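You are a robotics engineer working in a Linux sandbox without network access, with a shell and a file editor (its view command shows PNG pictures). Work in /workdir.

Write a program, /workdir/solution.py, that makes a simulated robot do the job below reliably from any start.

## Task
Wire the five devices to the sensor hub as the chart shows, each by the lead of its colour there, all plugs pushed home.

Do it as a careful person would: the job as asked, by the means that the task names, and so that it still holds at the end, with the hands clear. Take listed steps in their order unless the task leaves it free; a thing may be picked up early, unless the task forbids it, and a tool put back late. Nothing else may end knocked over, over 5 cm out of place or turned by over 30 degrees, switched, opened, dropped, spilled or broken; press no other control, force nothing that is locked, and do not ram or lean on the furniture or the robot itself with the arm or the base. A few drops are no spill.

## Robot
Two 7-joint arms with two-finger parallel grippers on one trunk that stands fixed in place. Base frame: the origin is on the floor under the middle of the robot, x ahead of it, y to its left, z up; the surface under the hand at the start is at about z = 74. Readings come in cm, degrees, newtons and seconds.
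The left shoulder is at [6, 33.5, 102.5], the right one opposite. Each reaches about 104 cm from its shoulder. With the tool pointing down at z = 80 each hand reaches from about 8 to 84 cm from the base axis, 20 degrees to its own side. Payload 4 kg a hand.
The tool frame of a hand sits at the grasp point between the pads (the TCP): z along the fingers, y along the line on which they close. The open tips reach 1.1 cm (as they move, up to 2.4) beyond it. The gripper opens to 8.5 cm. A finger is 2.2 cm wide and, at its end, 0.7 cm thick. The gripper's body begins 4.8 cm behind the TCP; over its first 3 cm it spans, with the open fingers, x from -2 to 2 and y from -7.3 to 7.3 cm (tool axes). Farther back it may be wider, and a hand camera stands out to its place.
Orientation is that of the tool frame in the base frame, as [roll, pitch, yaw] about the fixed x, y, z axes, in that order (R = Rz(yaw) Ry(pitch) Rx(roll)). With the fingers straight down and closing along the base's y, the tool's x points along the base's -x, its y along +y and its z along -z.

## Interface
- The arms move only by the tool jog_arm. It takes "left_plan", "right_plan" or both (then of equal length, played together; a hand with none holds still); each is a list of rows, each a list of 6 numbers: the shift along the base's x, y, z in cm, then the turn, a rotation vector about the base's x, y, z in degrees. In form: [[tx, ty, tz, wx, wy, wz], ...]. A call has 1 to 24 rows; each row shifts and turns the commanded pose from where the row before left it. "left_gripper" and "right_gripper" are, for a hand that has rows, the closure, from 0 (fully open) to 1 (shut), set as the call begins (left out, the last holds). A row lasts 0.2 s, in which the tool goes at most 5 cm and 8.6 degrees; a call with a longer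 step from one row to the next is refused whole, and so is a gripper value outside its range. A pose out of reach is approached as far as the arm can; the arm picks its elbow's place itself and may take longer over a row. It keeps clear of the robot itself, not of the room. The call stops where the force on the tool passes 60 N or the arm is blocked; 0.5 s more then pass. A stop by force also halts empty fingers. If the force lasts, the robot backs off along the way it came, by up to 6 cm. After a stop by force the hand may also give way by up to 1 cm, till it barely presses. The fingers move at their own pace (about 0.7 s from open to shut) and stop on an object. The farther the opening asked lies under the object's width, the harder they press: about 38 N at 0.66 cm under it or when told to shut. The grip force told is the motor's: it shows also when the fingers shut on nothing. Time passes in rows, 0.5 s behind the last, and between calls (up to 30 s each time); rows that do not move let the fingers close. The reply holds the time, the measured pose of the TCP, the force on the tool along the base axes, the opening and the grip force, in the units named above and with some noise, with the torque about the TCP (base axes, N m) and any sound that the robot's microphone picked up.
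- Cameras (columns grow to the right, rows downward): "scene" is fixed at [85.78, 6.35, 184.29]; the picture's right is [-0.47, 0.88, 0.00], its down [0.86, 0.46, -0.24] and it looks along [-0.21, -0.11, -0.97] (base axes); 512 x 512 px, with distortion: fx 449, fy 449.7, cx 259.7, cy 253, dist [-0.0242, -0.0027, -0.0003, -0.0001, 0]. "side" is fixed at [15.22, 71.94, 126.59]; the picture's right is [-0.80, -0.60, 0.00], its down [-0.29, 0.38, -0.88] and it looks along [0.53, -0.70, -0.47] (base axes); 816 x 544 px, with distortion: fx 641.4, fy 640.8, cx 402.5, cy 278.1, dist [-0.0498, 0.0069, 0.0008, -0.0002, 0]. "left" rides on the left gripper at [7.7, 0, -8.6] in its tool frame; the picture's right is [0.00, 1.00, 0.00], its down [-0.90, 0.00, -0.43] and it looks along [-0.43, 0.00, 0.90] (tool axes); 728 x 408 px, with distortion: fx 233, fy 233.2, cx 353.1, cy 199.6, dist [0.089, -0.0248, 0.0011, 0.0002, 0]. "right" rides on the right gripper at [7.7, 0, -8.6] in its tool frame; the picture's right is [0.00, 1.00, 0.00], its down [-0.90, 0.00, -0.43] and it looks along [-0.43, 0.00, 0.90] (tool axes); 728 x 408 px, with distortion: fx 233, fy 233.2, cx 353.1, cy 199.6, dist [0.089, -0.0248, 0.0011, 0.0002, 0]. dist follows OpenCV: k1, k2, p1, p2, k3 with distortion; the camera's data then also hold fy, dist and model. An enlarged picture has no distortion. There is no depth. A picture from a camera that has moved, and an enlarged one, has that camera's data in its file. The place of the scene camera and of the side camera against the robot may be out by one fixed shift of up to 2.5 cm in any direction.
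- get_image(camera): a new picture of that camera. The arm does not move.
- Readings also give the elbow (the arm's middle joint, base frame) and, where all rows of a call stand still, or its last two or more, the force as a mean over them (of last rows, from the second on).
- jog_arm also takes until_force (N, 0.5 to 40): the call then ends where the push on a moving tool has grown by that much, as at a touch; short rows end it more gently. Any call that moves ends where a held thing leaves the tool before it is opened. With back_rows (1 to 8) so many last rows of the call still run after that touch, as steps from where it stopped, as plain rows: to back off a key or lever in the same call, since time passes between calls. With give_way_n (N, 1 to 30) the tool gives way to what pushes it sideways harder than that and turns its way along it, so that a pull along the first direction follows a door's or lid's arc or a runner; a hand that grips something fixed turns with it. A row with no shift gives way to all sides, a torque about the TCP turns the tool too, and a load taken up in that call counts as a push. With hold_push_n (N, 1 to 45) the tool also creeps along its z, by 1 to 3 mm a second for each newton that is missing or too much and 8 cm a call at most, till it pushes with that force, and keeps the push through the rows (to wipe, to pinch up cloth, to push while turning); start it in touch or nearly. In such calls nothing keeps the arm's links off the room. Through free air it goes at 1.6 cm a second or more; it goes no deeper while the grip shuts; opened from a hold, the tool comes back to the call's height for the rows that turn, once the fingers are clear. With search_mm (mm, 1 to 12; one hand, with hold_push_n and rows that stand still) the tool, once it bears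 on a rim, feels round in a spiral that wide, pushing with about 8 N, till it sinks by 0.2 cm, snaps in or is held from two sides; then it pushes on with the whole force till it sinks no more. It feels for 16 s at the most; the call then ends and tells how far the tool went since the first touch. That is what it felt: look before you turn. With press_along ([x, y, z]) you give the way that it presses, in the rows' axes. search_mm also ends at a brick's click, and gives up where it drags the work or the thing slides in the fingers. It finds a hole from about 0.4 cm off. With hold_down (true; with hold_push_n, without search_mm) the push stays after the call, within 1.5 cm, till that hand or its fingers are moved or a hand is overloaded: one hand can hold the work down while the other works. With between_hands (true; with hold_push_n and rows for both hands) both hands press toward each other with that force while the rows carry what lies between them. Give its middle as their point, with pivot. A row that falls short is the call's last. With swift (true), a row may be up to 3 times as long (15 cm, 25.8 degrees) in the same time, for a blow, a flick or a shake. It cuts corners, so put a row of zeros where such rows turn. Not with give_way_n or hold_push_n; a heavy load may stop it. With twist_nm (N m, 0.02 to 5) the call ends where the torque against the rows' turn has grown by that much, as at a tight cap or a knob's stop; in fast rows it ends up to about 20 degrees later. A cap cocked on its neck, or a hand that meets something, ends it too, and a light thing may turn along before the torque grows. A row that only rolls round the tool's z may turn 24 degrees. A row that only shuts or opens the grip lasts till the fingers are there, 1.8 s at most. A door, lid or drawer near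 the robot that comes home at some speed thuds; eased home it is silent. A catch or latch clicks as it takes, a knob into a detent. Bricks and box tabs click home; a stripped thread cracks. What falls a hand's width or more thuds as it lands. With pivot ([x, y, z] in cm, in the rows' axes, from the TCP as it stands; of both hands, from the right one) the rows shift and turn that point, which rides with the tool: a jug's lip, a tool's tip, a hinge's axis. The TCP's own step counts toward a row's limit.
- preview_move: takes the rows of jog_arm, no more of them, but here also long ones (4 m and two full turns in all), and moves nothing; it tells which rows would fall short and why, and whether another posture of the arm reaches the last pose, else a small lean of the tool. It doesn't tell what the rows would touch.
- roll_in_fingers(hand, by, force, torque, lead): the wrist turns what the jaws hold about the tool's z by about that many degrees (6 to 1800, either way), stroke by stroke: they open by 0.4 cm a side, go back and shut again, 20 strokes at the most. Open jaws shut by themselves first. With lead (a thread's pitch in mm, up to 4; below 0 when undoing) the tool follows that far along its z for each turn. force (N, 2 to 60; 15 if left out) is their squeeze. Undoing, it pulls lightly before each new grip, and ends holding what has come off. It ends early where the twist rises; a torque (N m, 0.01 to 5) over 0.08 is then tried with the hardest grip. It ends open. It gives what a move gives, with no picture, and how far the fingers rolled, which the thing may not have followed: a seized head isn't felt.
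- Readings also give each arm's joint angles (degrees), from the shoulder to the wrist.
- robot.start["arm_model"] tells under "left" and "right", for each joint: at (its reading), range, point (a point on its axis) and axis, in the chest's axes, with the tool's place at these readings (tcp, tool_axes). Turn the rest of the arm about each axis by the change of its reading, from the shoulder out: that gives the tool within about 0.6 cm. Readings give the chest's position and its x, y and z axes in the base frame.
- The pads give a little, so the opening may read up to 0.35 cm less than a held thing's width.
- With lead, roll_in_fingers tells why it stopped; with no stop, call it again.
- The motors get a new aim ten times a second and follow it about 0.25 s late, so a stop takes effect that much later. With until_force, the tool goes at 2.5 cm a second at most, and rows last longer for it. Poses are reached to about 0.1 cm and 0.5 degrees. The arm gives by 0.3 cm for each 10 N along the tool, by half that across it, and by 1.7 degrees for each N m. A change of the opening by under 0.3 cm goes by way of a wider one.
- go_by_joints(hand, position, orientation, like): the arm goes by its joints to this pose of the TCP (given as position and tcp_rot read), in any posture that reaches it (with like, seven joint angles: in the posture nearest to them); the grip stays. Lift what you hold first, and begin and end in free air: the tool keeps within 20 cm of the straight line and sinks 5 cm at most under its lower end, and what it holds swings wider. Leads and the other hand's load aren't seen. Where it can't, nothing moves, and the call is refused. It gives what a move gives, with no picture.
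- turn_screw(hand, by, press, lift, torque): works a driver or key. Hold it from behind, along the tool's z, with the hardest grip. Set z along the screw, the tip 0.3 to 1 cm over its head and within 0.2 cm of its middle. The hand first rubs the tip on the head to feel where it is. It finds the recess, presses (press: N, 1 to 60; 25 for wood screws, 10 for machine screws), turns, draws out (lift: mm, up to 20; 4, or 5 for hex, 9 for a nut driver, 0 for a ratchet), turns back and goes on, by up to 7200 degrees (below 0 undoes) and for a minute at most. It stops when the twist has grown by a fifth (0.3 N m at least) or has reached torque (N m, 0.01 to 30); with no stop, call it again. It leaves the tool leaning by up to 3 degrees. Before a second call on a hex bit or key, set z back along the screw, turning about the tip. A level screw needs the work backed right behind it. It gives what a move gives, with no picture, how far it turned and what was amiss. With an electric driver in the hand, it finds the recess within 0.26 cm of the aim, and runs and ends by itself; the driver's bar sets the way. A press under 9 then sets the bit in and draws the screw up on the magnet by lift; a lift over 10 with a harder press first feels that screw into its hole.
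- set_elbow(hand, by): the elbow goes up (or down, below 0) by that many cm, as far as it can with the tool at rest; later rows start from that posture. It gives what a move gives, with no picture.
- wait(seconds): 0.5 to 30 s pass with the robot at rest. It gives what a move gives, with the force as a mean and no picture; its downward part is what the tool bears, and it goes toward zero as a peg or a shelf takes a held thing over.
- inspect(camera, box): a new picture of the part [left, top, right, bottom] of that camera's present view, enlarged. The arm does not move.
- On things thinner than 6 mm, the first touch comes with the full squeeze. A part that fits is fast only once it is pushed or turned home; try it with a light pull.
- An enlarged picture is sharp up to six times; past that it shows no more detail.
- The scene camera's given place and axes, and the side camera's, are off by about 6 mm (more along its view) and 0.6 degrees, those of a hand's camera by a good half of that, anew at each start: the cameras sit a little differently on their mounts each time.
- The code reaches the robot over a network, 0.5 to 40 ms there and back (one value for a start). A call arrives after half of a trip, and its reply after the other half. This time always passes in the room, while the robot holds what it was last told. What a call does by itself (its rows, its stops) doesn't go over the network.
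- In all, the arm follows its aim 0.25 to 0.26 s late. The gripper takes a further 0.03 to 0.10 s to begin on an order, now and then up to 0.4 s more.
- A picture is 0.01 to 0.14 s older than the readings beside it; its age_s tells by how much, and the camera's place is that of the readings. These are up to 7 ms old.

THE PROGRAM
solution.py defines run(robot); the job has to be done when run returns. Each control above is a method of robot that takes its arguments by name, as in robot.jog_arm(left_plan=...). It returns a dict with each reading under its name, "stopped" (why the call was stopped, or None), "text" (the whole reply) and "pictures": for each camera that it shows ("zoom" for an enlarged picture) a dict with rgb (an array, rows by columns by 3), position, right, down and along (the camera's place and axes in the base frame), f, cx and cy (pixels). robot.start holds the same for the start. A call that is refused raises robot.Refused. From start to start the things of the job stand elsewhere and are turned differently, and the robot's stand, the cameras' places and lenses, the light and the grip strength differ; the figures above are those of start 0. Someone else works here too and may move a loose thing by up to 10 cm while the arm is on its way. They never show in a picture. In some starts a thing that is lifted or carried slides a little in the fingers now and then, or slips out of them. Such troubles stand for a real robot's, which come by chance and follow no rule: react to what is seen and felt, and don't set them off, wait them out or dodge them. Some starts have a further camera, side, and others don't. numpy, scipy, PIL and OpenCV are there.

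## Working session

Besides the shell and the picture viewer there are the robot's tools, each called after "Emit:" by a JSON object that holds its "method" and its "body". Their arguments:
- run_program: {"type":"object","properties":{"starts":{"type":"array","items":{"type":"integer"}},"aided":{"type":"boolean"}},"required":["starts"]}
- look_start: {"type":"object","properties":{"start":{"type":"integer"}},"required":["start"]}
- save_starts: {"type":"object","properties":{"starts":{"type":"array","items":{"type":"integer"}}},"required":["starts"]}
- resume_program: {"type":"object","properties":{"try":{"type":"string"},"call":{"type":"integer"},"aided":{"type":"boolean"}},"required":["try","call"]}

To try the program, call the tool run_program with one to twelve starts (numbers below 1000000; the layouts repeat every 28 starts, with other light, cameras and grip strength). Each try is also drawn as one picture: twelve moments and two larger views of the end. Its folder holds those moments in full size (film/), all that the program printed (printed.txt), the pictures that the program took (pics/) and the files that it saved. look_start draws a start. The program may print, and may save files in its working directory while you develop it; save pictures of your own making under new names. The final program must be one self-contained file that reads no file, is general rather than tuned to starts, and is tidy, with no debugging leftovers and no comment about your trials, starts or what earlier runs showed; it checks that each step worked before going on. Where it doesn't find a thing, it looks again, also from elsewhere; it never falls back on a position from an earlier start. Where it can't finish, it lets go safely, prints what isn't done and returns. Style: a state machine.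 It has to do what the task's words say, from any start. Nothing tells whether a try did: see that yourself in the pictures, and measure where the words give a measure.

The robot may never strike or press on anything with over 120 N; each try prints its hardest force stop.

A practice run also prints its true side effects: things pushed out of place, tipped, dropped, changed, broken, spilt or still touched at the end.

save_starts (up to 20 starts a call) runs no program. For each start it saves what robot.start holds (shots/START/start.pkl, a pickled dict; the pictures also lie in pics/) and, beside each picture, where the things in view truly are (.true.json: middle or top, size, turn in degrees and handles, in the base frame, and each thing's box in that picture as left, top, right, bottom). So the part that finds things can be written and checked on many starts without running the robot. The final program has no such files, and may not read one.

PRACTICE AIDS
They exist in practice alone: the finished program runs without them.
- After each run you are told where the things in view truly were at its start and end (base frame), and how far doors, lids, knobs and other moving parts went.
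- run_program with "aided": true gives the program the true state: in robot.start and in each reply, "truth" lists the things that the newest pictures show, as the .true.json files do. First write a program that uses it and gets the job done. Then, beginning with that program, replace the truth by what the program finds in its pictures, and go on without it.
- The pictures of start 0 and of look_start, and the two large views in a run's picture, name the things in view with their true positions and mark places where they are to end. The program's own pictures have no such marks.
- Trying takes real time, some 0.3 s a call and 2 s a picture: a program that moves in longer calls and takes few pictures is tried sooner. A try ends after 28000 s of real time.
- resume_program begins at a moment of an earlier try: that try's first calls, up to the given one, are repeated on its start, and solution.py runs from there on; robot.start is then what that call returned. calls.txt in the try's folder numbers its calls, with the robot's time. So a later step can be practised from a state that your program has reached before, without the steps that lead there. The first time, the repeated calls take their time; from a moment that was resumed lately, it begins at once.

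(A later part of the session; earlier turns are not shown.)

Emit:
{"method": "run_program", "body": {"starts": [0], "aided": true}}

```text
start 0: the program ran to its end; ended at 184 s after 153 calls; force stops 0; side effects: sw black lead a is still touched; picture: runs/010_start0/film.png
truly, at the start (base frame, cm): grey lead middle [69.1, -31.7, 74.3]; grey plug middle [51.9, -34.2, 74.7], turned -159.0 degrees; grey plug middle [86.3, -29.2, 74.7], turned -156.0 degrees; black lead middle [76.6, -35.8, 74.3]; black plug middle [59.3, -37.5, 74.7], turned -161.0 degrees; black plug middle [93.9, -34.2, 74.7], turned -161.0 degrees; yellow lead middle [60.4, 30.2, 74.3]; yellow plug middle [43.1, 29.3, 74.7], turned -165.0 degrees; yellow plug middle [77.8, 31.1, 74.7], turned -155.0 degrees; green lead middle [64.9, -41.9, 74.3]; green plug middle [47.8, -45.4, 74.7], turned -155.0 degrees; green plug middle [81.9, -38.4, 74.7], turned -155.0 degrees; orange lead middle [71.2, 35.8, 74.3]; orange plug middle [53.9, 33.4, 74.7], turned -160.0 degrees; orange plug middle [88.4, 38.2, 74.7], turned -150.0 degrees; wiring chart middle [77.6, 4.8, 87.3], turned -90.0 degrees
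truly, at the end (base frame, cm): grey lead middle [69.1, -31.7, 74.3]; grey plug middle [51.9, -34.2, 74.7], turned -159.0 degrees; grey plug middle [86.3, -29.2, 74.7], turned -156.0 degrees; black lead middle [48.1, -0.3, 111.9]; black plug middle [43.1, -2.4, 119.8], turned 50.0 degrees; black plug middle [49.0, 0.3, 94.8], turned 4.0 degrees; yellow lead middle [60.0, -11.0, 84.2]; yellow plug middle [52.9, -10.9, 79.9], turned -80.0 degrees; yellow plug middle [62.9, -2.6, 80.6], turned -4.0 degrees; green lead middle [56.0, -2.9, 83.8]; green plug middle [47.1, 2.1, 75.7], turned -35.0 degrees; green plug middle [62.9, -12.4, 81.2], turned 4.0 degrees; orange lead middle [71.2, 35.8, 74.3]; orange plug middle [53.9, 33.4, 74.7], turned -160.0 degrees; orange plug middle [88.4, 38.2, 74.7], turned -150.0 degrees
1.41, 102.31], 2.48, [11, -46, 142], 140, 1) []
===== black
jog 159.7 (2s) ('l', [40.96, 16.6, 122.14], 2.45, [25, 49, 136], 127, 0) []
   find scene   truth [([59.3, -37.5, 74.7], 90, -161.0), ([93.9, -34.2, 74.7], 90, -161.0)] [[[91.3, -34.5, 74.7], [61.9, -37.2, 74.7]]]
jog 162.4 (2s) ('r', [57.6, -37.75, 85.6], 6.04, [33, -54, 127], 154, 0) []
   lying right   truth [([59.3, -37.5, 74.7], 90, -161.0), ([93.9, -34.2, 74.7], 90, -161.0)] [[[91.3, -34.5, 74.7], [61.9, -37.2, 74.7]]]
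jog 163.6 (1s) ('r', [57.56, -37.77, 78.35], 3.21, [35, -55, 124], 150, 0) []
jog 165.3 (1s) ('r', [57.66, -37.68, 76.48], 3.21, [36, -55, 123], 149, 0) []
jog 166.4 (1s) ('r', [57.58, -37.72, 76.49], 1.73, [36, -54, 123], 149, 0) []
jog 168.3 (3s) ('r', [65.69, -36.61, 98.5], 1.73, [36, -48, 127], 166, 0) []
   collar right   truth [([87.5, -33.0, 74.8], 89, 3.0), ([67.4, -36.4, 96.8], 90, -30.0)] [[[84.9, -33.3, 74.8], [70.0, -36.1, 96.8]]]
jog 172.5 (7s) ('r', [63.76, -37.75, 121.13], 1.73, [15, -49, 140], 158, 0) []
jog 177.0 (8s) ('r', [41.36, -3.69, 118.74], 1.73, [3, -46, 142], 138, -1) []
jog 178.7 (3s) ('l', [43.43, 0.1, 127.72], 4.47, [30, 34, 137], 154, 0) []
   offer left   truth [([49.4, 0.3, 95.0], 2, 5.0), ([43.1, -2.4, 119.8], 25, 50.0)] [[[49.1, 0.6, 108.7], [44.2, -2.4, 122.2]]]
   offset from expected [-0.04  0.11 -0.04]
jog 179.7 (1s) ('l', [43.53, -0.97, 124.17], 3.02, [31, 36, 136], 151, 0) []
jog 180.9 (2s) ('l', [43.71, -1.89, 122.31], 3.02, [32, 35, 136], 150, 0) []
   cage left   truth [([49.4, 0.3, 95.0], 2, 5.0), ([43.1, -2.4, 119.8], 25, 50.0)] [[[49.1, 0.6, 108.7], [44.2, -2.4, 122.2]]]
   cage right   truth [([49.4, 0.3, 95.0], 2, 5.0), ([43.1, -2.4, 119.8], 25, 50.0)] [[[49.1, 0.6, 108.7], [44.2, -2.4, 122.2]]]
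   err [ 0.04 -0.02  0.01]
jog 181.9 (2s) ('l', [43.69, -1.9, 122.32], 1.48, [32, 35, 136], 150, 1) []
   held left   truth [([48.9, 0.3, 94.9], 2, 4.0), ([43.1, -2.4, 119.8], 25, 50.0)] [[[48.8, 0.6, 108.6], [44.2, -2.4, 122.2]]]
   err [ 0.05 -0.04  0.01]
   both side   truth [([48.9, 0.3, 94.9], 2, 4.0), ([43.1, -2.4, 119.8], 25, 50.0)] [[[48.8, 0.6, 108.6], [44.2, -2.4, 122.2]]]
jog 182.9 (3s) ('r', [41.34, -3.66, 118.73], 3.57, [3, -46, 142], 138, 1) []
jog 184.3 (3s) ('r', [35.6, -10.79, 121.23], 3.57, [-2, -59, 135], 138, 0) ['the right upper arm leant on something, up to 24 N', 'stops so far: 1', 'stopped in row 3 (right hand): the arm was blocked (upper arm on something outside); the commanded pose is now the measured one']
stop
```

```bash
cd /workdir; d=$(ls -d runs/* | tail -1); ls $d; cut -c1-210 $d/printed.txt | sed 's/ \[\[\[.*//' | grep -v '^jog.* \[\]$' | grep -v truth | head -75
```

```text
calls.txt
film
film.png
log.pkl
pics
printed.txt
solution.py
===== yellow
   offset from expected [ 0.06  0.01 -0.04]
   err [-0.    0.05 -0.02]
   err [ 0.    0.01 -0.03]
   offset from expected [ 0.04 -2.89  0.7 ]
   err [ 0.09  0.09 -0.05]
   err [ 0.16 -0.06 -0.01]
   tip [2.42 0.   4.37] theta 36.8
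jog 44.1 (8s) ('l', [62.34, -2.13, 83.2], 1.56, [42, 34, 125], 104, 1) ['the left tool went since the first touch: [-0.16, 0.03, -0.76]', 'stopped in row 4 (left hand): it sank and bears again, or is held from 
   depth [-0.02 -0.03 -0.84]
jog 46.3 (4s) ('l', [62.26, -2.13, 82.76], 1.56, [42, 34, 125], 102, 21) ['heard: snap']
   depth [-0.04 -0.04 -1.27]
   SHORT left [59.2 -0.  87.5]
   tip [2.49 0.   4.84] theta 35.1
jog 64.8 (13s) ('r', [52.11, -11.01, 82.42], 1.48, [31, -27, 136], 46, 0) ['the right tool went since the first touch: [-0.09, 0.03, -0.51]', 'heard: snap', 'stopped in row 4 (right hand): it sank and bears aga
   depth [-0.02 -0.   -1.26]
===== green
   offset from expected [0.06 0.01 0.06]
   err [0.06 0.16 0.14]
   err [ 0.13 -0.01  0.15]
   offset from expected [0.14 2.41 0.8 ]
   err [-0.02  0.02  0.  ]
   err [-0.03  0.05  0.01]
   tip [2.18 0.   4.47] theta 34.9
jog 126.2 (18s) ('r', [62.19, -12.79, 83.71], 1.51, [35, -38, 133], 109, 1) ['the right tool went since the first touch: [-0.28, 0.22, -0.79]', 'stopped in row 4 (right hand): it sank and bears again, or is hel
   depth [-0.06  0.03 -0.9 ]
jog 128.4 (7s) ('r', [62.19, -12.83, 83.34], 1.51, [35, -39, 132], 104, 20) ['heard: snap']
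   depth [-0.01  0.01 -1.26]
   SHORT right [ 59.2 -14.7  88.2]
jog 137.5 (1s) ('l', [49.3, 2.06, 94.26], 1.53, [41, 35, 126], 77, -1) ['left hand out of reach, approached as far as the arm can: row 1 (row 1: joint 1 at its end (1 is at the shoulder); short by 2.8 cm and 0.
   SHORT left [52.2  1.8 86.2]
   tip [2.37 0.   5.01] theta 32.6
jog 138.5 (2s) ('l', [49.84, 2.11, 93.16], 1.53, [39, 34, 128], 77, 0) ['left hand out of reach, approached as far as the arm can: row 2 (row 2: joint 1 at its end (1 is at the shoulder); short by 1.4 cm and 0.
   SHORT left [52.3  1.8 84.1]
jog 139.4 (2s) ('l', [50.51, 2.26, 91.07], 1.53, [41, 35, 125], 76, 0) ['left hand out of reach, approached as far as the arm can: row 2 (row 2: joint 1 at its end (1 is at the shoulder); short by 0.7 cm and 0.
   SHORT left [52.3  1.8 84.1]
jog 152.0 (17s) ('l', [50.56, 2.27, 90.42], 1.52, [42, 35, 125], 75, -1) ['left hand out of reach, approached as far as the arm can: row 3, 4 (row 3: joint 1 at its end (1 is at the shoulder); short by 0.0 cm a
   depth [-1.55  0.37  6.65]
jog 152.9 (3s) ('l', [50.6, 2.42, 89.77], 1.52, [42, 35, 124], 75, 0) ['left hand out of reach, approached as far as the arm can: row 2 (row 2: joint 1 at its end (1 is at the shoulder); short by 0.0 cm and 0.0
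   depth [-1.52  0.52  6.  ]
===== black
   offset from expected [-0.04  0.11 -0.04]
   err [ 0.04 -0.02  0.01]
   err [ 0.05 -0.04  0.01]
jog 184.3 (3s) ('r', [35.6, -10.79, 121.23], 3.57, [-2, -59, 135], 138, 0) ['the right upper arm leant on something, up to 24 N', 'stops so far: 1', 'stopped in row 3 (right hand): the arm was blocked (upper ar
stop
```

```bash
cd /workdir && ls && cat base.py && cat exp2.py
```

```text
ba0.npy
ba0.py
ba1.npy
ba1.py
base.py
dev.py
exp1.py
exp2.py
kin.py
montage.py
pics
runs
shots
solution.py
start0
v
import numpy as np, cv2, math, pickle, time
from scipy.spatial.transform import Rotation as Rot

def rmat(rpy): return Rot.from_euler('xyz', rpy, degrees=True).as_matrix()
def unit(v):
    v=np.asarray(v,float); return v/np.linalg.norm(v)
def tool(z, y):
    z=unit(z); y=np.asarray(y,float); y=unit(y-z*(y@z)); return np.column_stack([np.cross(y,z),y,z])
class Rig:
    def __init__(s, robot):
        s.r=robot; s.last=robot.start
        s.cmd={h:(np.array(s.last[h+'_position']),rmat(s.last[h+'_tcp_rot'])) for h in ('left','right')}
    def pose(s,h): return np.array(s.last[h+'_position']),rmat(s.last[h+'_tcp_rot'])
    def go(s,h,p=None,R=None,grip=None,step=4.0,turn=8.0,still=0,**kw):
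        p0,R0=s.pose(h)
        p=p0 if p is None else np.array(p,float); R=R0 if R is None else R
        w=Rot.from_matrix(R@R0.T).as_rotvec(degrees=True); d=p-p0
        n=max(1,int(math.ceil(max(np.linalg.norm(d)/step,np.linalg.norm(w)/turn))))
        rows=[list(d/n)+list(w/n)]*n+[[0]*6]*still
        while rows:
            a={h+'_plan':rows[:24]}; rows=rows[24:]
            if grip is not None: a[h+'_gripper']=grip
            t=time.time()
            s.last=s.r.jog_arm(**a,**kw)
            L=s.last
            print('go',h,'t',L['t'],'real %.1f'%(time.time()-t),L[h+'_position'],L[h+'_tcp_rot'],'F',L[h+'_wrist_force'],'op',L[h+'_opening'],L[h+'_grip_force'],L['stopped'])
            if L['stopped']: break
        return s.last
def aim(az,tilt,flip=False):
    az,t=np.radians([az,tilt]); y=np.array([-np.sin(az),np.cos(az),0])
    return tool([np.sin(t)*np.cos(az),np.sin(t)*np.sin(az),-np.cos(t)],-y if flip else y)
def pj(d,P):
    R=np.column_stack([d['right'],d['down'],d['along']])
    q=(np.asarray(P,float)-d['position'])@R; x=q[...,0]/q[...,2]; y=q[...,1]/q[...,2]
    if 'dist' in d:
        k1,k2,p1,p2,k3=d['dist']; r2=x*x+y*y; s=1+k1*r2+k2*r2*r2+k3*r2**3
        x,y=x*s+2*p1*x*y+p2*(r2+2*x*x),y*s+p1*(r2+2*y*y)+2*p2*x*y
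    return np.stack([d['f']*x+d['cx'],d.get('fy',d['f'])*y+d['cy']],-1)
def plugs(r,col):
    T=r['truth']; T=T['things'] if isinstance(T,dict) else T
    P=sorted([t for t in T if t['name']==col+' plug'],key=lambda t:t['centre'][2])
    print('   truth',[(t['centre'],t.get('tilt'),t.get('yaw')) for t in P],[t['corners'][1:3] for t in T if t['name']==col+' lead'])
    return P
def zoom(robot,cam,pic,P,half):
    u,v=pj(pic,P); H,W=pic['rgb'].shape[:2]
    return robot.inspect(camera=cam,box=[int(max(0,u-half)),int(max(0,v-half)),int(min(W,u+half)),int(min(H,v+half))])
def snd(r): return [l for l in r['text'].split('\n') if not any(l.startswith(k) for k in ('t:','left_','right_','chest','truth','left joints','right joints'))]
TH=35; UP=np.array([0,0,1.])
SG={'left':1,'right':-1}; OTHER={'left':'right','right':'left'}
LOG=[]
class Rig2:
    def __init__(s,robot):
        s.r=robot; s.last=robot.start; s.mount={}
        for h in SG:
            d=robot.start['pictures'][h]; p,R=s.pose(h)
            s.mount[h]=(R.T@(d['position']-p),R.T@np.column_stack([d['right'],d['down'],d['along']]),d)
    def pose(s,h): return np.array(s.last[h+'_position']),rmat(s.last[h+'_tcp_rot'])
    def jog(s,**k):
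        t=time.time(); s.last=L=s.r.jog_arm(**k)
        print('jog %.1f (%.0fs)'%(L['t'],time.time()-t),*[(h[0],L[h+'_position'],L[h+'_opening'],[round(x) for x in L[h+'_elbow']],round(L[h+'_joint angles'][6]),round(L[h+'_wrist_force'][2])) for h in SG if h+'_plan' in k],snd(L))
        return L
    def move(s,speed=4.5,smooth=False,grip={},still=0,**goals):
        D={}
        for h,(p,R) in goals.items():
            p0,R0=s.pose(h); D[h]=np.r_[np.array(p)-p0,Rot.from_matrix(R@R0.T).as_rotvec(degrees=True)]
        n=max(1,max(int(np.ceil(max(np.linalg.norm(d[:3])/speed,np.linalg.norm(d[3:])/8.4))) for d in D.values()))
        w=np.ones(n)
        if smooth: w=np.convolve(np.convolve(w,np.ones(5)),np.ones(5))
        w=np.r_[w/w.sum(),np.zeros(still)]
        for i in range(0,len(w),24):
            k={h+'_plan':np.outer(w[i:i+24],d).tolist() for h,d in D.items()}
            k.update({h+'_gripper':1-g/8.5 for h,g in grip.items()})
            if s.jog(**k)['stopped']: raise RuntimeError('stop')
        for h,(p,R) in goals.items():
            if np.linalg.norm(s.pose(h)[0]-p)>0.6: print('   SHORT',h,np.round(p,1))
    def grip(s,h,gap): s.jog(**{h+'_plan':[[0]*6],h+'_gripper':1-gap/8.5})
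    def zoom(s,h,P,half,tag,col):
        t,M,d=s.mount[h]; p,R=s.pose(h); C=R@M
        d=dict(d,position=p+R@t,right=C[:,0],down=C[:,1],along=C[:,2])
        u,v=pj(d,P); u=np.clip(u,half,728-half); v=np.clip(v,half,408-half)
        r=s.r.inspect(camera=h,box=[int(u-half),int(v-half),int(u+half),int(v+half)])
        return s.log(r,tag,col,h,'zoom')
    def pic(s,c,tag,col): return s.log(s.r.get_image(camera=c),tag,col,c,c)
    def log(s,r,tag,col,c,key):
        LOG.append(dict(tag=tag,col=col,cam=c,pic=r['pictures'][key],truth=r.get('truth'),last={k:v for k,v in s.last.items() if k not in('pictures','truth','text')}))
        print('  ',tag,c,end=''); return plugs(r,col)
O=np.array([52.96,-2.51,78.3]); BY=0.0
def B(x,y,z):
    c,s=np.cos(np.radians(BY)),np.sin(np.radians(BY)); return O+[c*x-s*y,s*x+c*y,z]
DEV=[B(10,20-10*j,h) for j,h in enumerate([2.2,2.2,.8,1.4,1.2])]; PORT={k:B(0,4.2*(3-k),0) for k in range(1,6)}

JOBS=[('yellow',2,5),('green',3,2),('black',1,1),('grey',0,3),('orange',4,4)]
NOSE=np.array([np.sin(np.radians(TH)),0,np.cos(np.radians(TH))]); SIDE=np.array([NOSE[2],0,-NOSE[0]])
TIP=4.9*NOSE-0.75*SIDE; TIP2=5.3*NOSE-0.75*SIDE
def fw(az): return np.array([np.cos(np.radians(az)),np.sin(np.radians(az)),0])
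def park(h): return (B(-9,SG[h]*19,24),aim(-SG[h]*15,25))
def hold(n,f):
    f=unit(f-n*(f@n)); t=np.radians(TH); z=np.cos(t)*n+np.sin(t)*f; x=np.sin(t)*n-np.cos(t)*f
    return np.column_stack([x,np.cross(z,x),z])
def truth_axis(c,col):
    T=LOG[-1]['truth']; T=T['things'] if isinstance(T,dict) else T
    cs=np.array([t for t in T if t['name']==col+' lead'][0]['corners'])
    return unit(c-cs[np.argmin(np.linalg.norm(cs-c,axis=1))])
def pick(g,h,col):
    P=sorted(g.pic('scene','find',col),key=lambda t:t['centre'][0])
    c=np.array(P[0]['centre']); b=-truth_axis(c,col); az=np.degrees(np.arctan2(b[1],b[0]))
    al=np.degrees(np.arctan2(c[1]-33.5*SG[h],c[0]-6)); flip=SG[h]*(az-al)<-12
    G=c-1.65*b; G[2]=c[2]+1.8
    if flip: g.move(**{h:(np.r_[G[:2],100],aim(az+SG[h]*70,0))})
    R=aim(az,0,flip)
    g.move(**{h:(G+[0,0,9],R)},grip={h:6})
    g.zoom(h,c,60,'lying',col)
    g.move(**{h:(G+[0,0,2],R)},grip={h:3.2}); g.move(**{h:(G,R)},speed=1.5)
    g.grip(h,0)
    p,R=g.pose(h); tip=R.T@(c-2.8*b-p)
    g.move(**{h:(G+[0,0,22]+8*b,R)})
    g.zoom(h,g.pose(h)[0]-1.8*UP,40,'collar',col)
    g.move(**{h:(np.r_[G[0]+6,G[1],121],aim(0,40)@np.diag([-1,-1,1] if flip else [1,1,1]))},smooth=True,speed=2.5)
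    return tip,flip
def take(g,h,col,tip,n,R,TIP,swing):
    o=OTHER[h]; back=-6*unit(R[:,2]-n*(R[:,2]@n)) if swing else -6*R[:,2]
    g.move(**{h:(tip-R@TIP+back,R)},grip={h:6.5 if swing else 4.5},speed=3.5)
    near=lambda P:np.array(min(P,key=lambda t:np.linalg.norm(t['centre']-tip))['centre'])
    c=near(g.zoom(h,tip-2.8*n,60,'hang' if swing else 'offer',col))
    if swing:
        g.zoom(o,tip-2.8*n,36,'hang',col); g.last=g.r.wait(seconds=0.5)
        c=(c+near(g.zoom(h,tip-2.8*n,60,'hang',col)))/2
    print('   offset from expected',(c+2.8*n-tip).round(2))
    tip=c+2.8*n
    if not swing: g.move(**{h:(tip-R@TIP+back/3,R)},speed=2,grip={h:3})
    g.move(**{h:(tip-R@TIP,R)},speed=1.5,still=1,grip={h:5 if swing else 3})
    c=near(g.zoom(h,c,40,'cage',col)); g.zoom(o,c,36,'cage',col)
    p,R1=g.pose(h); print('   err',(R1.T@(c+2.8*n-p)-TIP).round(2))
    g.grip(h,0)
    c=near(g.zoom(h,c+n,36,'held',col))
    p,R1=g.pose(h); print('   err',(R1.T@(c+2.8*n-p)-TIP).round(2))
    if not 1.4<g.last[h+'_opening']<1.8: raise RuntimeError('miss')
def insert(g,h,col,S,az):
    R=aim(az,TH)
    g.move(**{h:(S+3*UP-R@TIP,R)},speed=3,still=1)
    P=g.zoom(h,S+5.0*UP,38,'held',col); t=min(P,key=lambda t:np.linalg.norm(t['centre']-S-5.8*UP))
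    c=np.array(t['centre']); p,R1=g.pose(h); n=truth_axis(c,col)
    if n[2]>-0.9: n=-UP
    n=R1.T@n; n[1]=0; n=unit(n); th=np.degrees(np.arctan2(n[0],n[2]))
    tip=R1.T@(c-p)+2.8*n; tip[1]=0; print('   tip',tip.round(2),'theta %.1f'%th); R=aim(az,th)
    for i in range(2): g.move(**{h:(S+0.3*UP-R@tip,R)},speed=1.5,still=1)
    g.zoom(h,S+1.5*UP,38,'over',col)
    r=g.jog(**{h+'_plan':[[0]*6]*4},hold_push_n=12,search_mm=5,press_along=[0,0,-1])
    p,R1=g.pose(h); print('   depth',(p+R1@tip-S).round(2))
    if 'snap' not in r['text']:
        r=g.jog(**{h+'_plan':[[0]*6]*8},hold_push_n=20,press_along=[0,0,-1])
        p,R1=g.pose(h); print('   depth',(p+R1@tip-S).round(2))
    g.grip(h,2.5)
    g.move(**{h:(p-6*R1[:,2],R)},speed=2.5)
    g.zoom(h,S+2*UP,40,'seated',col)
    g.move(**{h:(p-14*R1[:,2]+6*UP,R)})
def lead(g,col,dev,port,a):
    b=OTHER[a]
    g.move(**{b:(B(-12,SG[b]*19,44),aim(-SG[b]*20,25))})
    tipA,flip=pick(g,a,col)
    n=-np.cos(np.radians(25))*UP-np.sin(np.radians(25))*fw(0)
    za=fw(-SG[a]*50); za=unit(za-UP*(za@n)/n[2]); xa=-n if flip else n
    Ra=np.column_stack([xa,np.cross(za,xa),za]); T=B(-11,0,39)
    g.move(**{a:(T-Ra@tipA,Ra)},smooth=True,speed=3.5)
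    fb=np.cross(n,za); fb*=np.sign(fb[0]); Rb=hold(n,fb)
    take(g,b,col,T,n,Rb,TIP2,False)
    g.pic('side','both',col)
    g.grip(a,3.5)
    p,R=g.pose(a); g.move(**{a:(p-10*R[:,2],R)})
    az=-SG[a]*40; H=B(-4,0,13)
    if flip: g.move(**{a:(p-12*R[:,2]-10*UP,aim(-SG[a]*30,50)@Rot.from_euler('z',-SG[a]*90,degrees=True).as_matrix())})
    g.move(**{a:(H-12*fw(az)+12*UP,aim(az,TH))})
    take(g,a,col,H,-UP,aim(az,TH),TIP,True)
    D,P=DEV[dev],PORT[port]; hd='left' if D[1]>P[1] else 'right'; hp=OTHER[hd]
    yd=20-10*dev; azd=BY-SG[hd]*(20 if abs(yd)>15 else 35)
    g.move(**{a:(B(-4,SG[a]*10,22),aim(-SG[a]*30,TH)),b:(B(-5,SG[b]*10,27),aim(-SG[b]*30,TH))})
    g.move(**{hd:(B(8,yd+SG[hd]*1,20),aim(azd,TH)),hp:(B(-3,yd+SG[hp]*15,19),aim(BY-SG[hp]*25,TH))})
    insert(g,hd,col,D,azd)
    g.move(**{hd:(B(-6,SG[hd]*max(26,SG[hd]*yd+10),26),aim(-SG[hd]*10,25))})
    R=aim(BY-SG[hp]*10,TH)
    g.move(**{hp:(P+11*UP-3*fw(BY)-R@TIP,R)})
    g.pic('side','half',col)
    insert(g,hp,col,P,BY-SG[hp]*10)
    g.move(**{h:park(h) for h in SG})
    r=g.r.get_image(camera='side'); zoom(g.r,'side',r['pictures']['side'],B(5,0,6),110)
    r=g.r.get_image(camera='scene'); zoom(g.r,'scene',r['pictures']['scene'],B(5,0,3),120)
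def run(robot):
    g=Rig2(robot)
    try:
        for col,dev,port in JOBS:
            print('=====',col); lead(g,col,dev,port,'left' if col in('yellow','orange') else 'right')
    except RuntimeError as e: print(e)
    finally: pickle.dump(LOG,open('log.pkl','wb'))
```

```bash
cd /workdir && cat kin.py && cat dev.py && cat montage.py && ls runs && ls runs/010_start0 runs/010_start0/pics | head -80
```

```text
import numpy as np,pickle
from scipy.spatial.transform import Rotation as Rot
from base import tool,unit
s=pickle.load(open('shots/0/start.pkl','rb'))
def rot(a,t):
    K=np.array([[0,-a[2],a[1]],[a[2],0,-a[0]],[-a[1],a[0],0]]); return np.eye(3)+np.sin(t)*K+(1-np.cos(t))*K@K
class Arm:
    def __init__(a,h):
        m=s['arm_model'][h]; a.at=np.array(m['at']);a.rng=np.array(m['range']);a.pt=np.array(m['point'])+s['chest position'];a.ax=np.array(m['axis']);a.ax/=np.linalg.norm(a.ax,axis=1)[:,None]
        a.tcp=np.array(m['tcp'])+s['chest position'];a.R=np.array(m['tool_axes']).T;a.side=1 if h=='left' else -1
    def fk(a,q):
        R=np.eye(3);t=np.zeros(3);P=[];A=[]
        for i in range(7):
            p=R@a.pt[i]+t;x=R@a.ax[i];P.append(p);A.append(x)
            Q=rot(x,np.radians(q[i]-a.at[i]));R=Q@R;t=Q@(t-p)+p
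        return R@a.tcp+t,R@a.R,np.array(P),np.array(A)
    def ik(a,p,R,q,elbow=None):
        q=np.array(q,float)
        for it in range(120):
            p0,R0,P,A=a.fk(q); e=np.r_[p-p0,20*Rot.from_matrix(R@R0.T).as_rotvec()]
            J=np.vstack([np.cross(A,p0-P).T,20*A.T])
            Ji=J.T@np.linalg.inv(J@J.T+1.0*np.eye(6))
            mid=a.rng.mean(1);half=(a.rng[:,1]-a.rng[:,0])/2; m=half-abs(q-mid)
            g=-np.sign(q-mid)*np.clip(25-m,0,None)/25*0.15*(it<100)
            dq=Ji@e+(np.eye(7)-Ji@J)@g; dq*=min(1,0.25/np.abs(dq).max())
            q=np.clip(q+np.degrees(dq),a.rng[:,0],a.rng[:,1])
        return q,np.linalg.norm(e),P
def aim(az,tilt,flip=False):
    az,t=np.radians([az,tilt]); y=np.array([-np.sin(az),np.cos(az),0])
    return tool([np.sin(t)*np.cos(az),np.sin(t)*np.sin(az),-np.cos(t)],-y if flip else y)
if __name__=='__main__':
    np.set_printoptions(precision=0,suppress=True)
    L=Arm('left')
    def t(name,p,R,q=None):
        q,e,P=L.ik(np.array(p,float),R,L.at if q is None else q); print(name,p,'err %.1f'%e,q,'elbow',P[3],'wrist',P[5])
    for p in ([45,0,83],[60,0,83],[45,-10,83],[70,-15,85],[55,30,85],[70,28,85],[45,22,90]):
        for az in (10,-20,-45): t('ins az%d'%az,p,aim(az,25))
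    for p in ([50,0,97],[58,0,97]):
        for az in (0,-30,-60): t('grab az%d'%az,p,aim(az,25))
    for p in ([50,4,125],[58,4,125]):
        for az in (0,-30,-60):
            for tl in (25,50): t('high az%d tilt%d'%(az,tl),p,aim(az,tl))
    for p in ([38,60,76],[38,45,76],[50,45,76],[69,30,76],[62,53,76],[56,7,76]):
        for az in (-20,0,20): t('pick az%d'%az,p,aim(az,0))
import json,glob,cv2,pickle,numpy as np
from scipy.spatial.transform import Rotation as Rot
from montage import montage
def loadpic(f):
    d=json.load(open(f[:-4]+'.json'))
    for k in ('position','right','down','along','dist'):
        if k in d: d[k]=np.array(d[k],float)
    d['rgb']=cv2.imread(f)[:,:,::-1].copy()
    return d
def proj(d,P,dp=np.zeros(3),dw=np.zeros(3)):
    R=np.column_stack([d['right'],d['down'],d['along']]); c=d['position']+R@dp; R=R@Rot.from_rotvec(dw).as_matrix()
    q=(np.asarray(P,float)-c)@R; x=q[...,0]/q[...,2]; y=q[...,1]/q[...,2]
    if 'dist' in d:
        k1,k2,p1,p2,k3=d['dist']; r2=x*x+y*y; s=1+k1*r2+k2*r2*r2+k3*r2**3
        x,y=x*s+2*p1*x*y+p2*(r2+2*x*x),y*s+p1*(r2+2*y*y)+2*p2*x*y
    return np.stack([d['f']*x+d['cx'],d.get('fy',d['f'])*y+d['cy']],-1)
def ortho(d,o,ex,ey,w,h,res,**k):
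    u,v=np.meshgrid((np.arange(w)-(w-1)/2)*res,(np.arange(h)-(h-1)/2)*res)
    P=np.array(o)+u[...,None]*np.array(ex)+v[...,None]*np.array(ey)
    m=proj(d,P,**k).astype(np.float32)
    return cv2.remap(d['rgb'],m[...,0],m[...,1],cv2.INTER_CUBIC)
import sys,cv2,numpy as np
def montage(ims,cols,scale=1.0,labels=None):
    ims=[cv2.resize(i,None,fx=scale,fy=scale,interpolation=cv2.INTER_AREA if scale<1 else cv2.INTER_CUBIC) if scale!=1 else i.copy() for i in ims]
    h=max(i.shape[0] for i in ims);w=max(i.shape[1] for i in ims)
    rows=(len(ims)+cols-1)//cols
    M=np.zeros((rows*h,cols*w,3),np.uint8)
    for k,i in enumerate(ims):
        if i.ndim==2: i=cv2.cvtColor(i,cv2.COLOR_GRAY2BGR)
        if labels: cv2.putText(i,str(labels[k]),(3,15),0,0.5,(0,255,255),1)
        M[k//cols*h:k//cols*h+i.shape[0],k%cols*w:k%cols*w+i.shape[1]]=i
    return M
if __name__=='__main__':
    out,cols,scale=sys.argv[1],int(sys.argv[2]),float(sys.argv[3])
    fs=sys.argv[4:]
    cv2.imwrite(out,montage([cv2.imread(f) for f in fs],cols,scale,['/'.join(f.split('/')[-3:]) for f in fs]))
003_start0
004_start0
005_start0
006_start0
007_start0
008_start0
009_start0
010_start0
runs/010_start0:
calls.txt
film
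film.png
log.pkl
pics
printed.txt
solution.py

runs/010_start0/pics:
000_left.json
000_left.png
000_right.json
000_right.png
000_scene.json
000_scene.png
000_side.json
000_side.png
002_scene.json
002_scene.png
004_zoom.json
004_zoom.png
010_zoom.json
010_zoom.png
016_zoom.json
016_zoom.png
019_zoom.json
019_zoom.png
020_zoom.json
020_zoom.png
022_zoom.json
022_zoom.png
023_side.json
023_side.png
029_zoom.json
029_zoom.png
030_zoom.json
030_zoom.png
033_zoom.json
033_zoom.png
035_zoom.json
035_zoom.png
036_zoom.json
036_zoom.png
038_zoom.json
038_zoom.png
043_zoom.json
043_zoom.png
046_zoom.json
046_zoom.png
052_zoom.json
052_zoom.png
057_side.json
057_side.png
059_zoom.json
059_zoom.png
063_zoom.json
063_zoom.png
068_zoom.json
068_zoom.png
072_side.json
072_side.png
073_zoom.json
073_zoom.png
074_scene.json
074_scene.png
075_zoom.json
075_zoom.png
077_scene.json
077_scene.png
081_zoom.json
081_zoom.png
086_zoom.json
086_zoom.png
092_zoom.json
092_zoom.png
095_zoom.json
095_zoom.png
096_zoom.json
096_zoom.png
```

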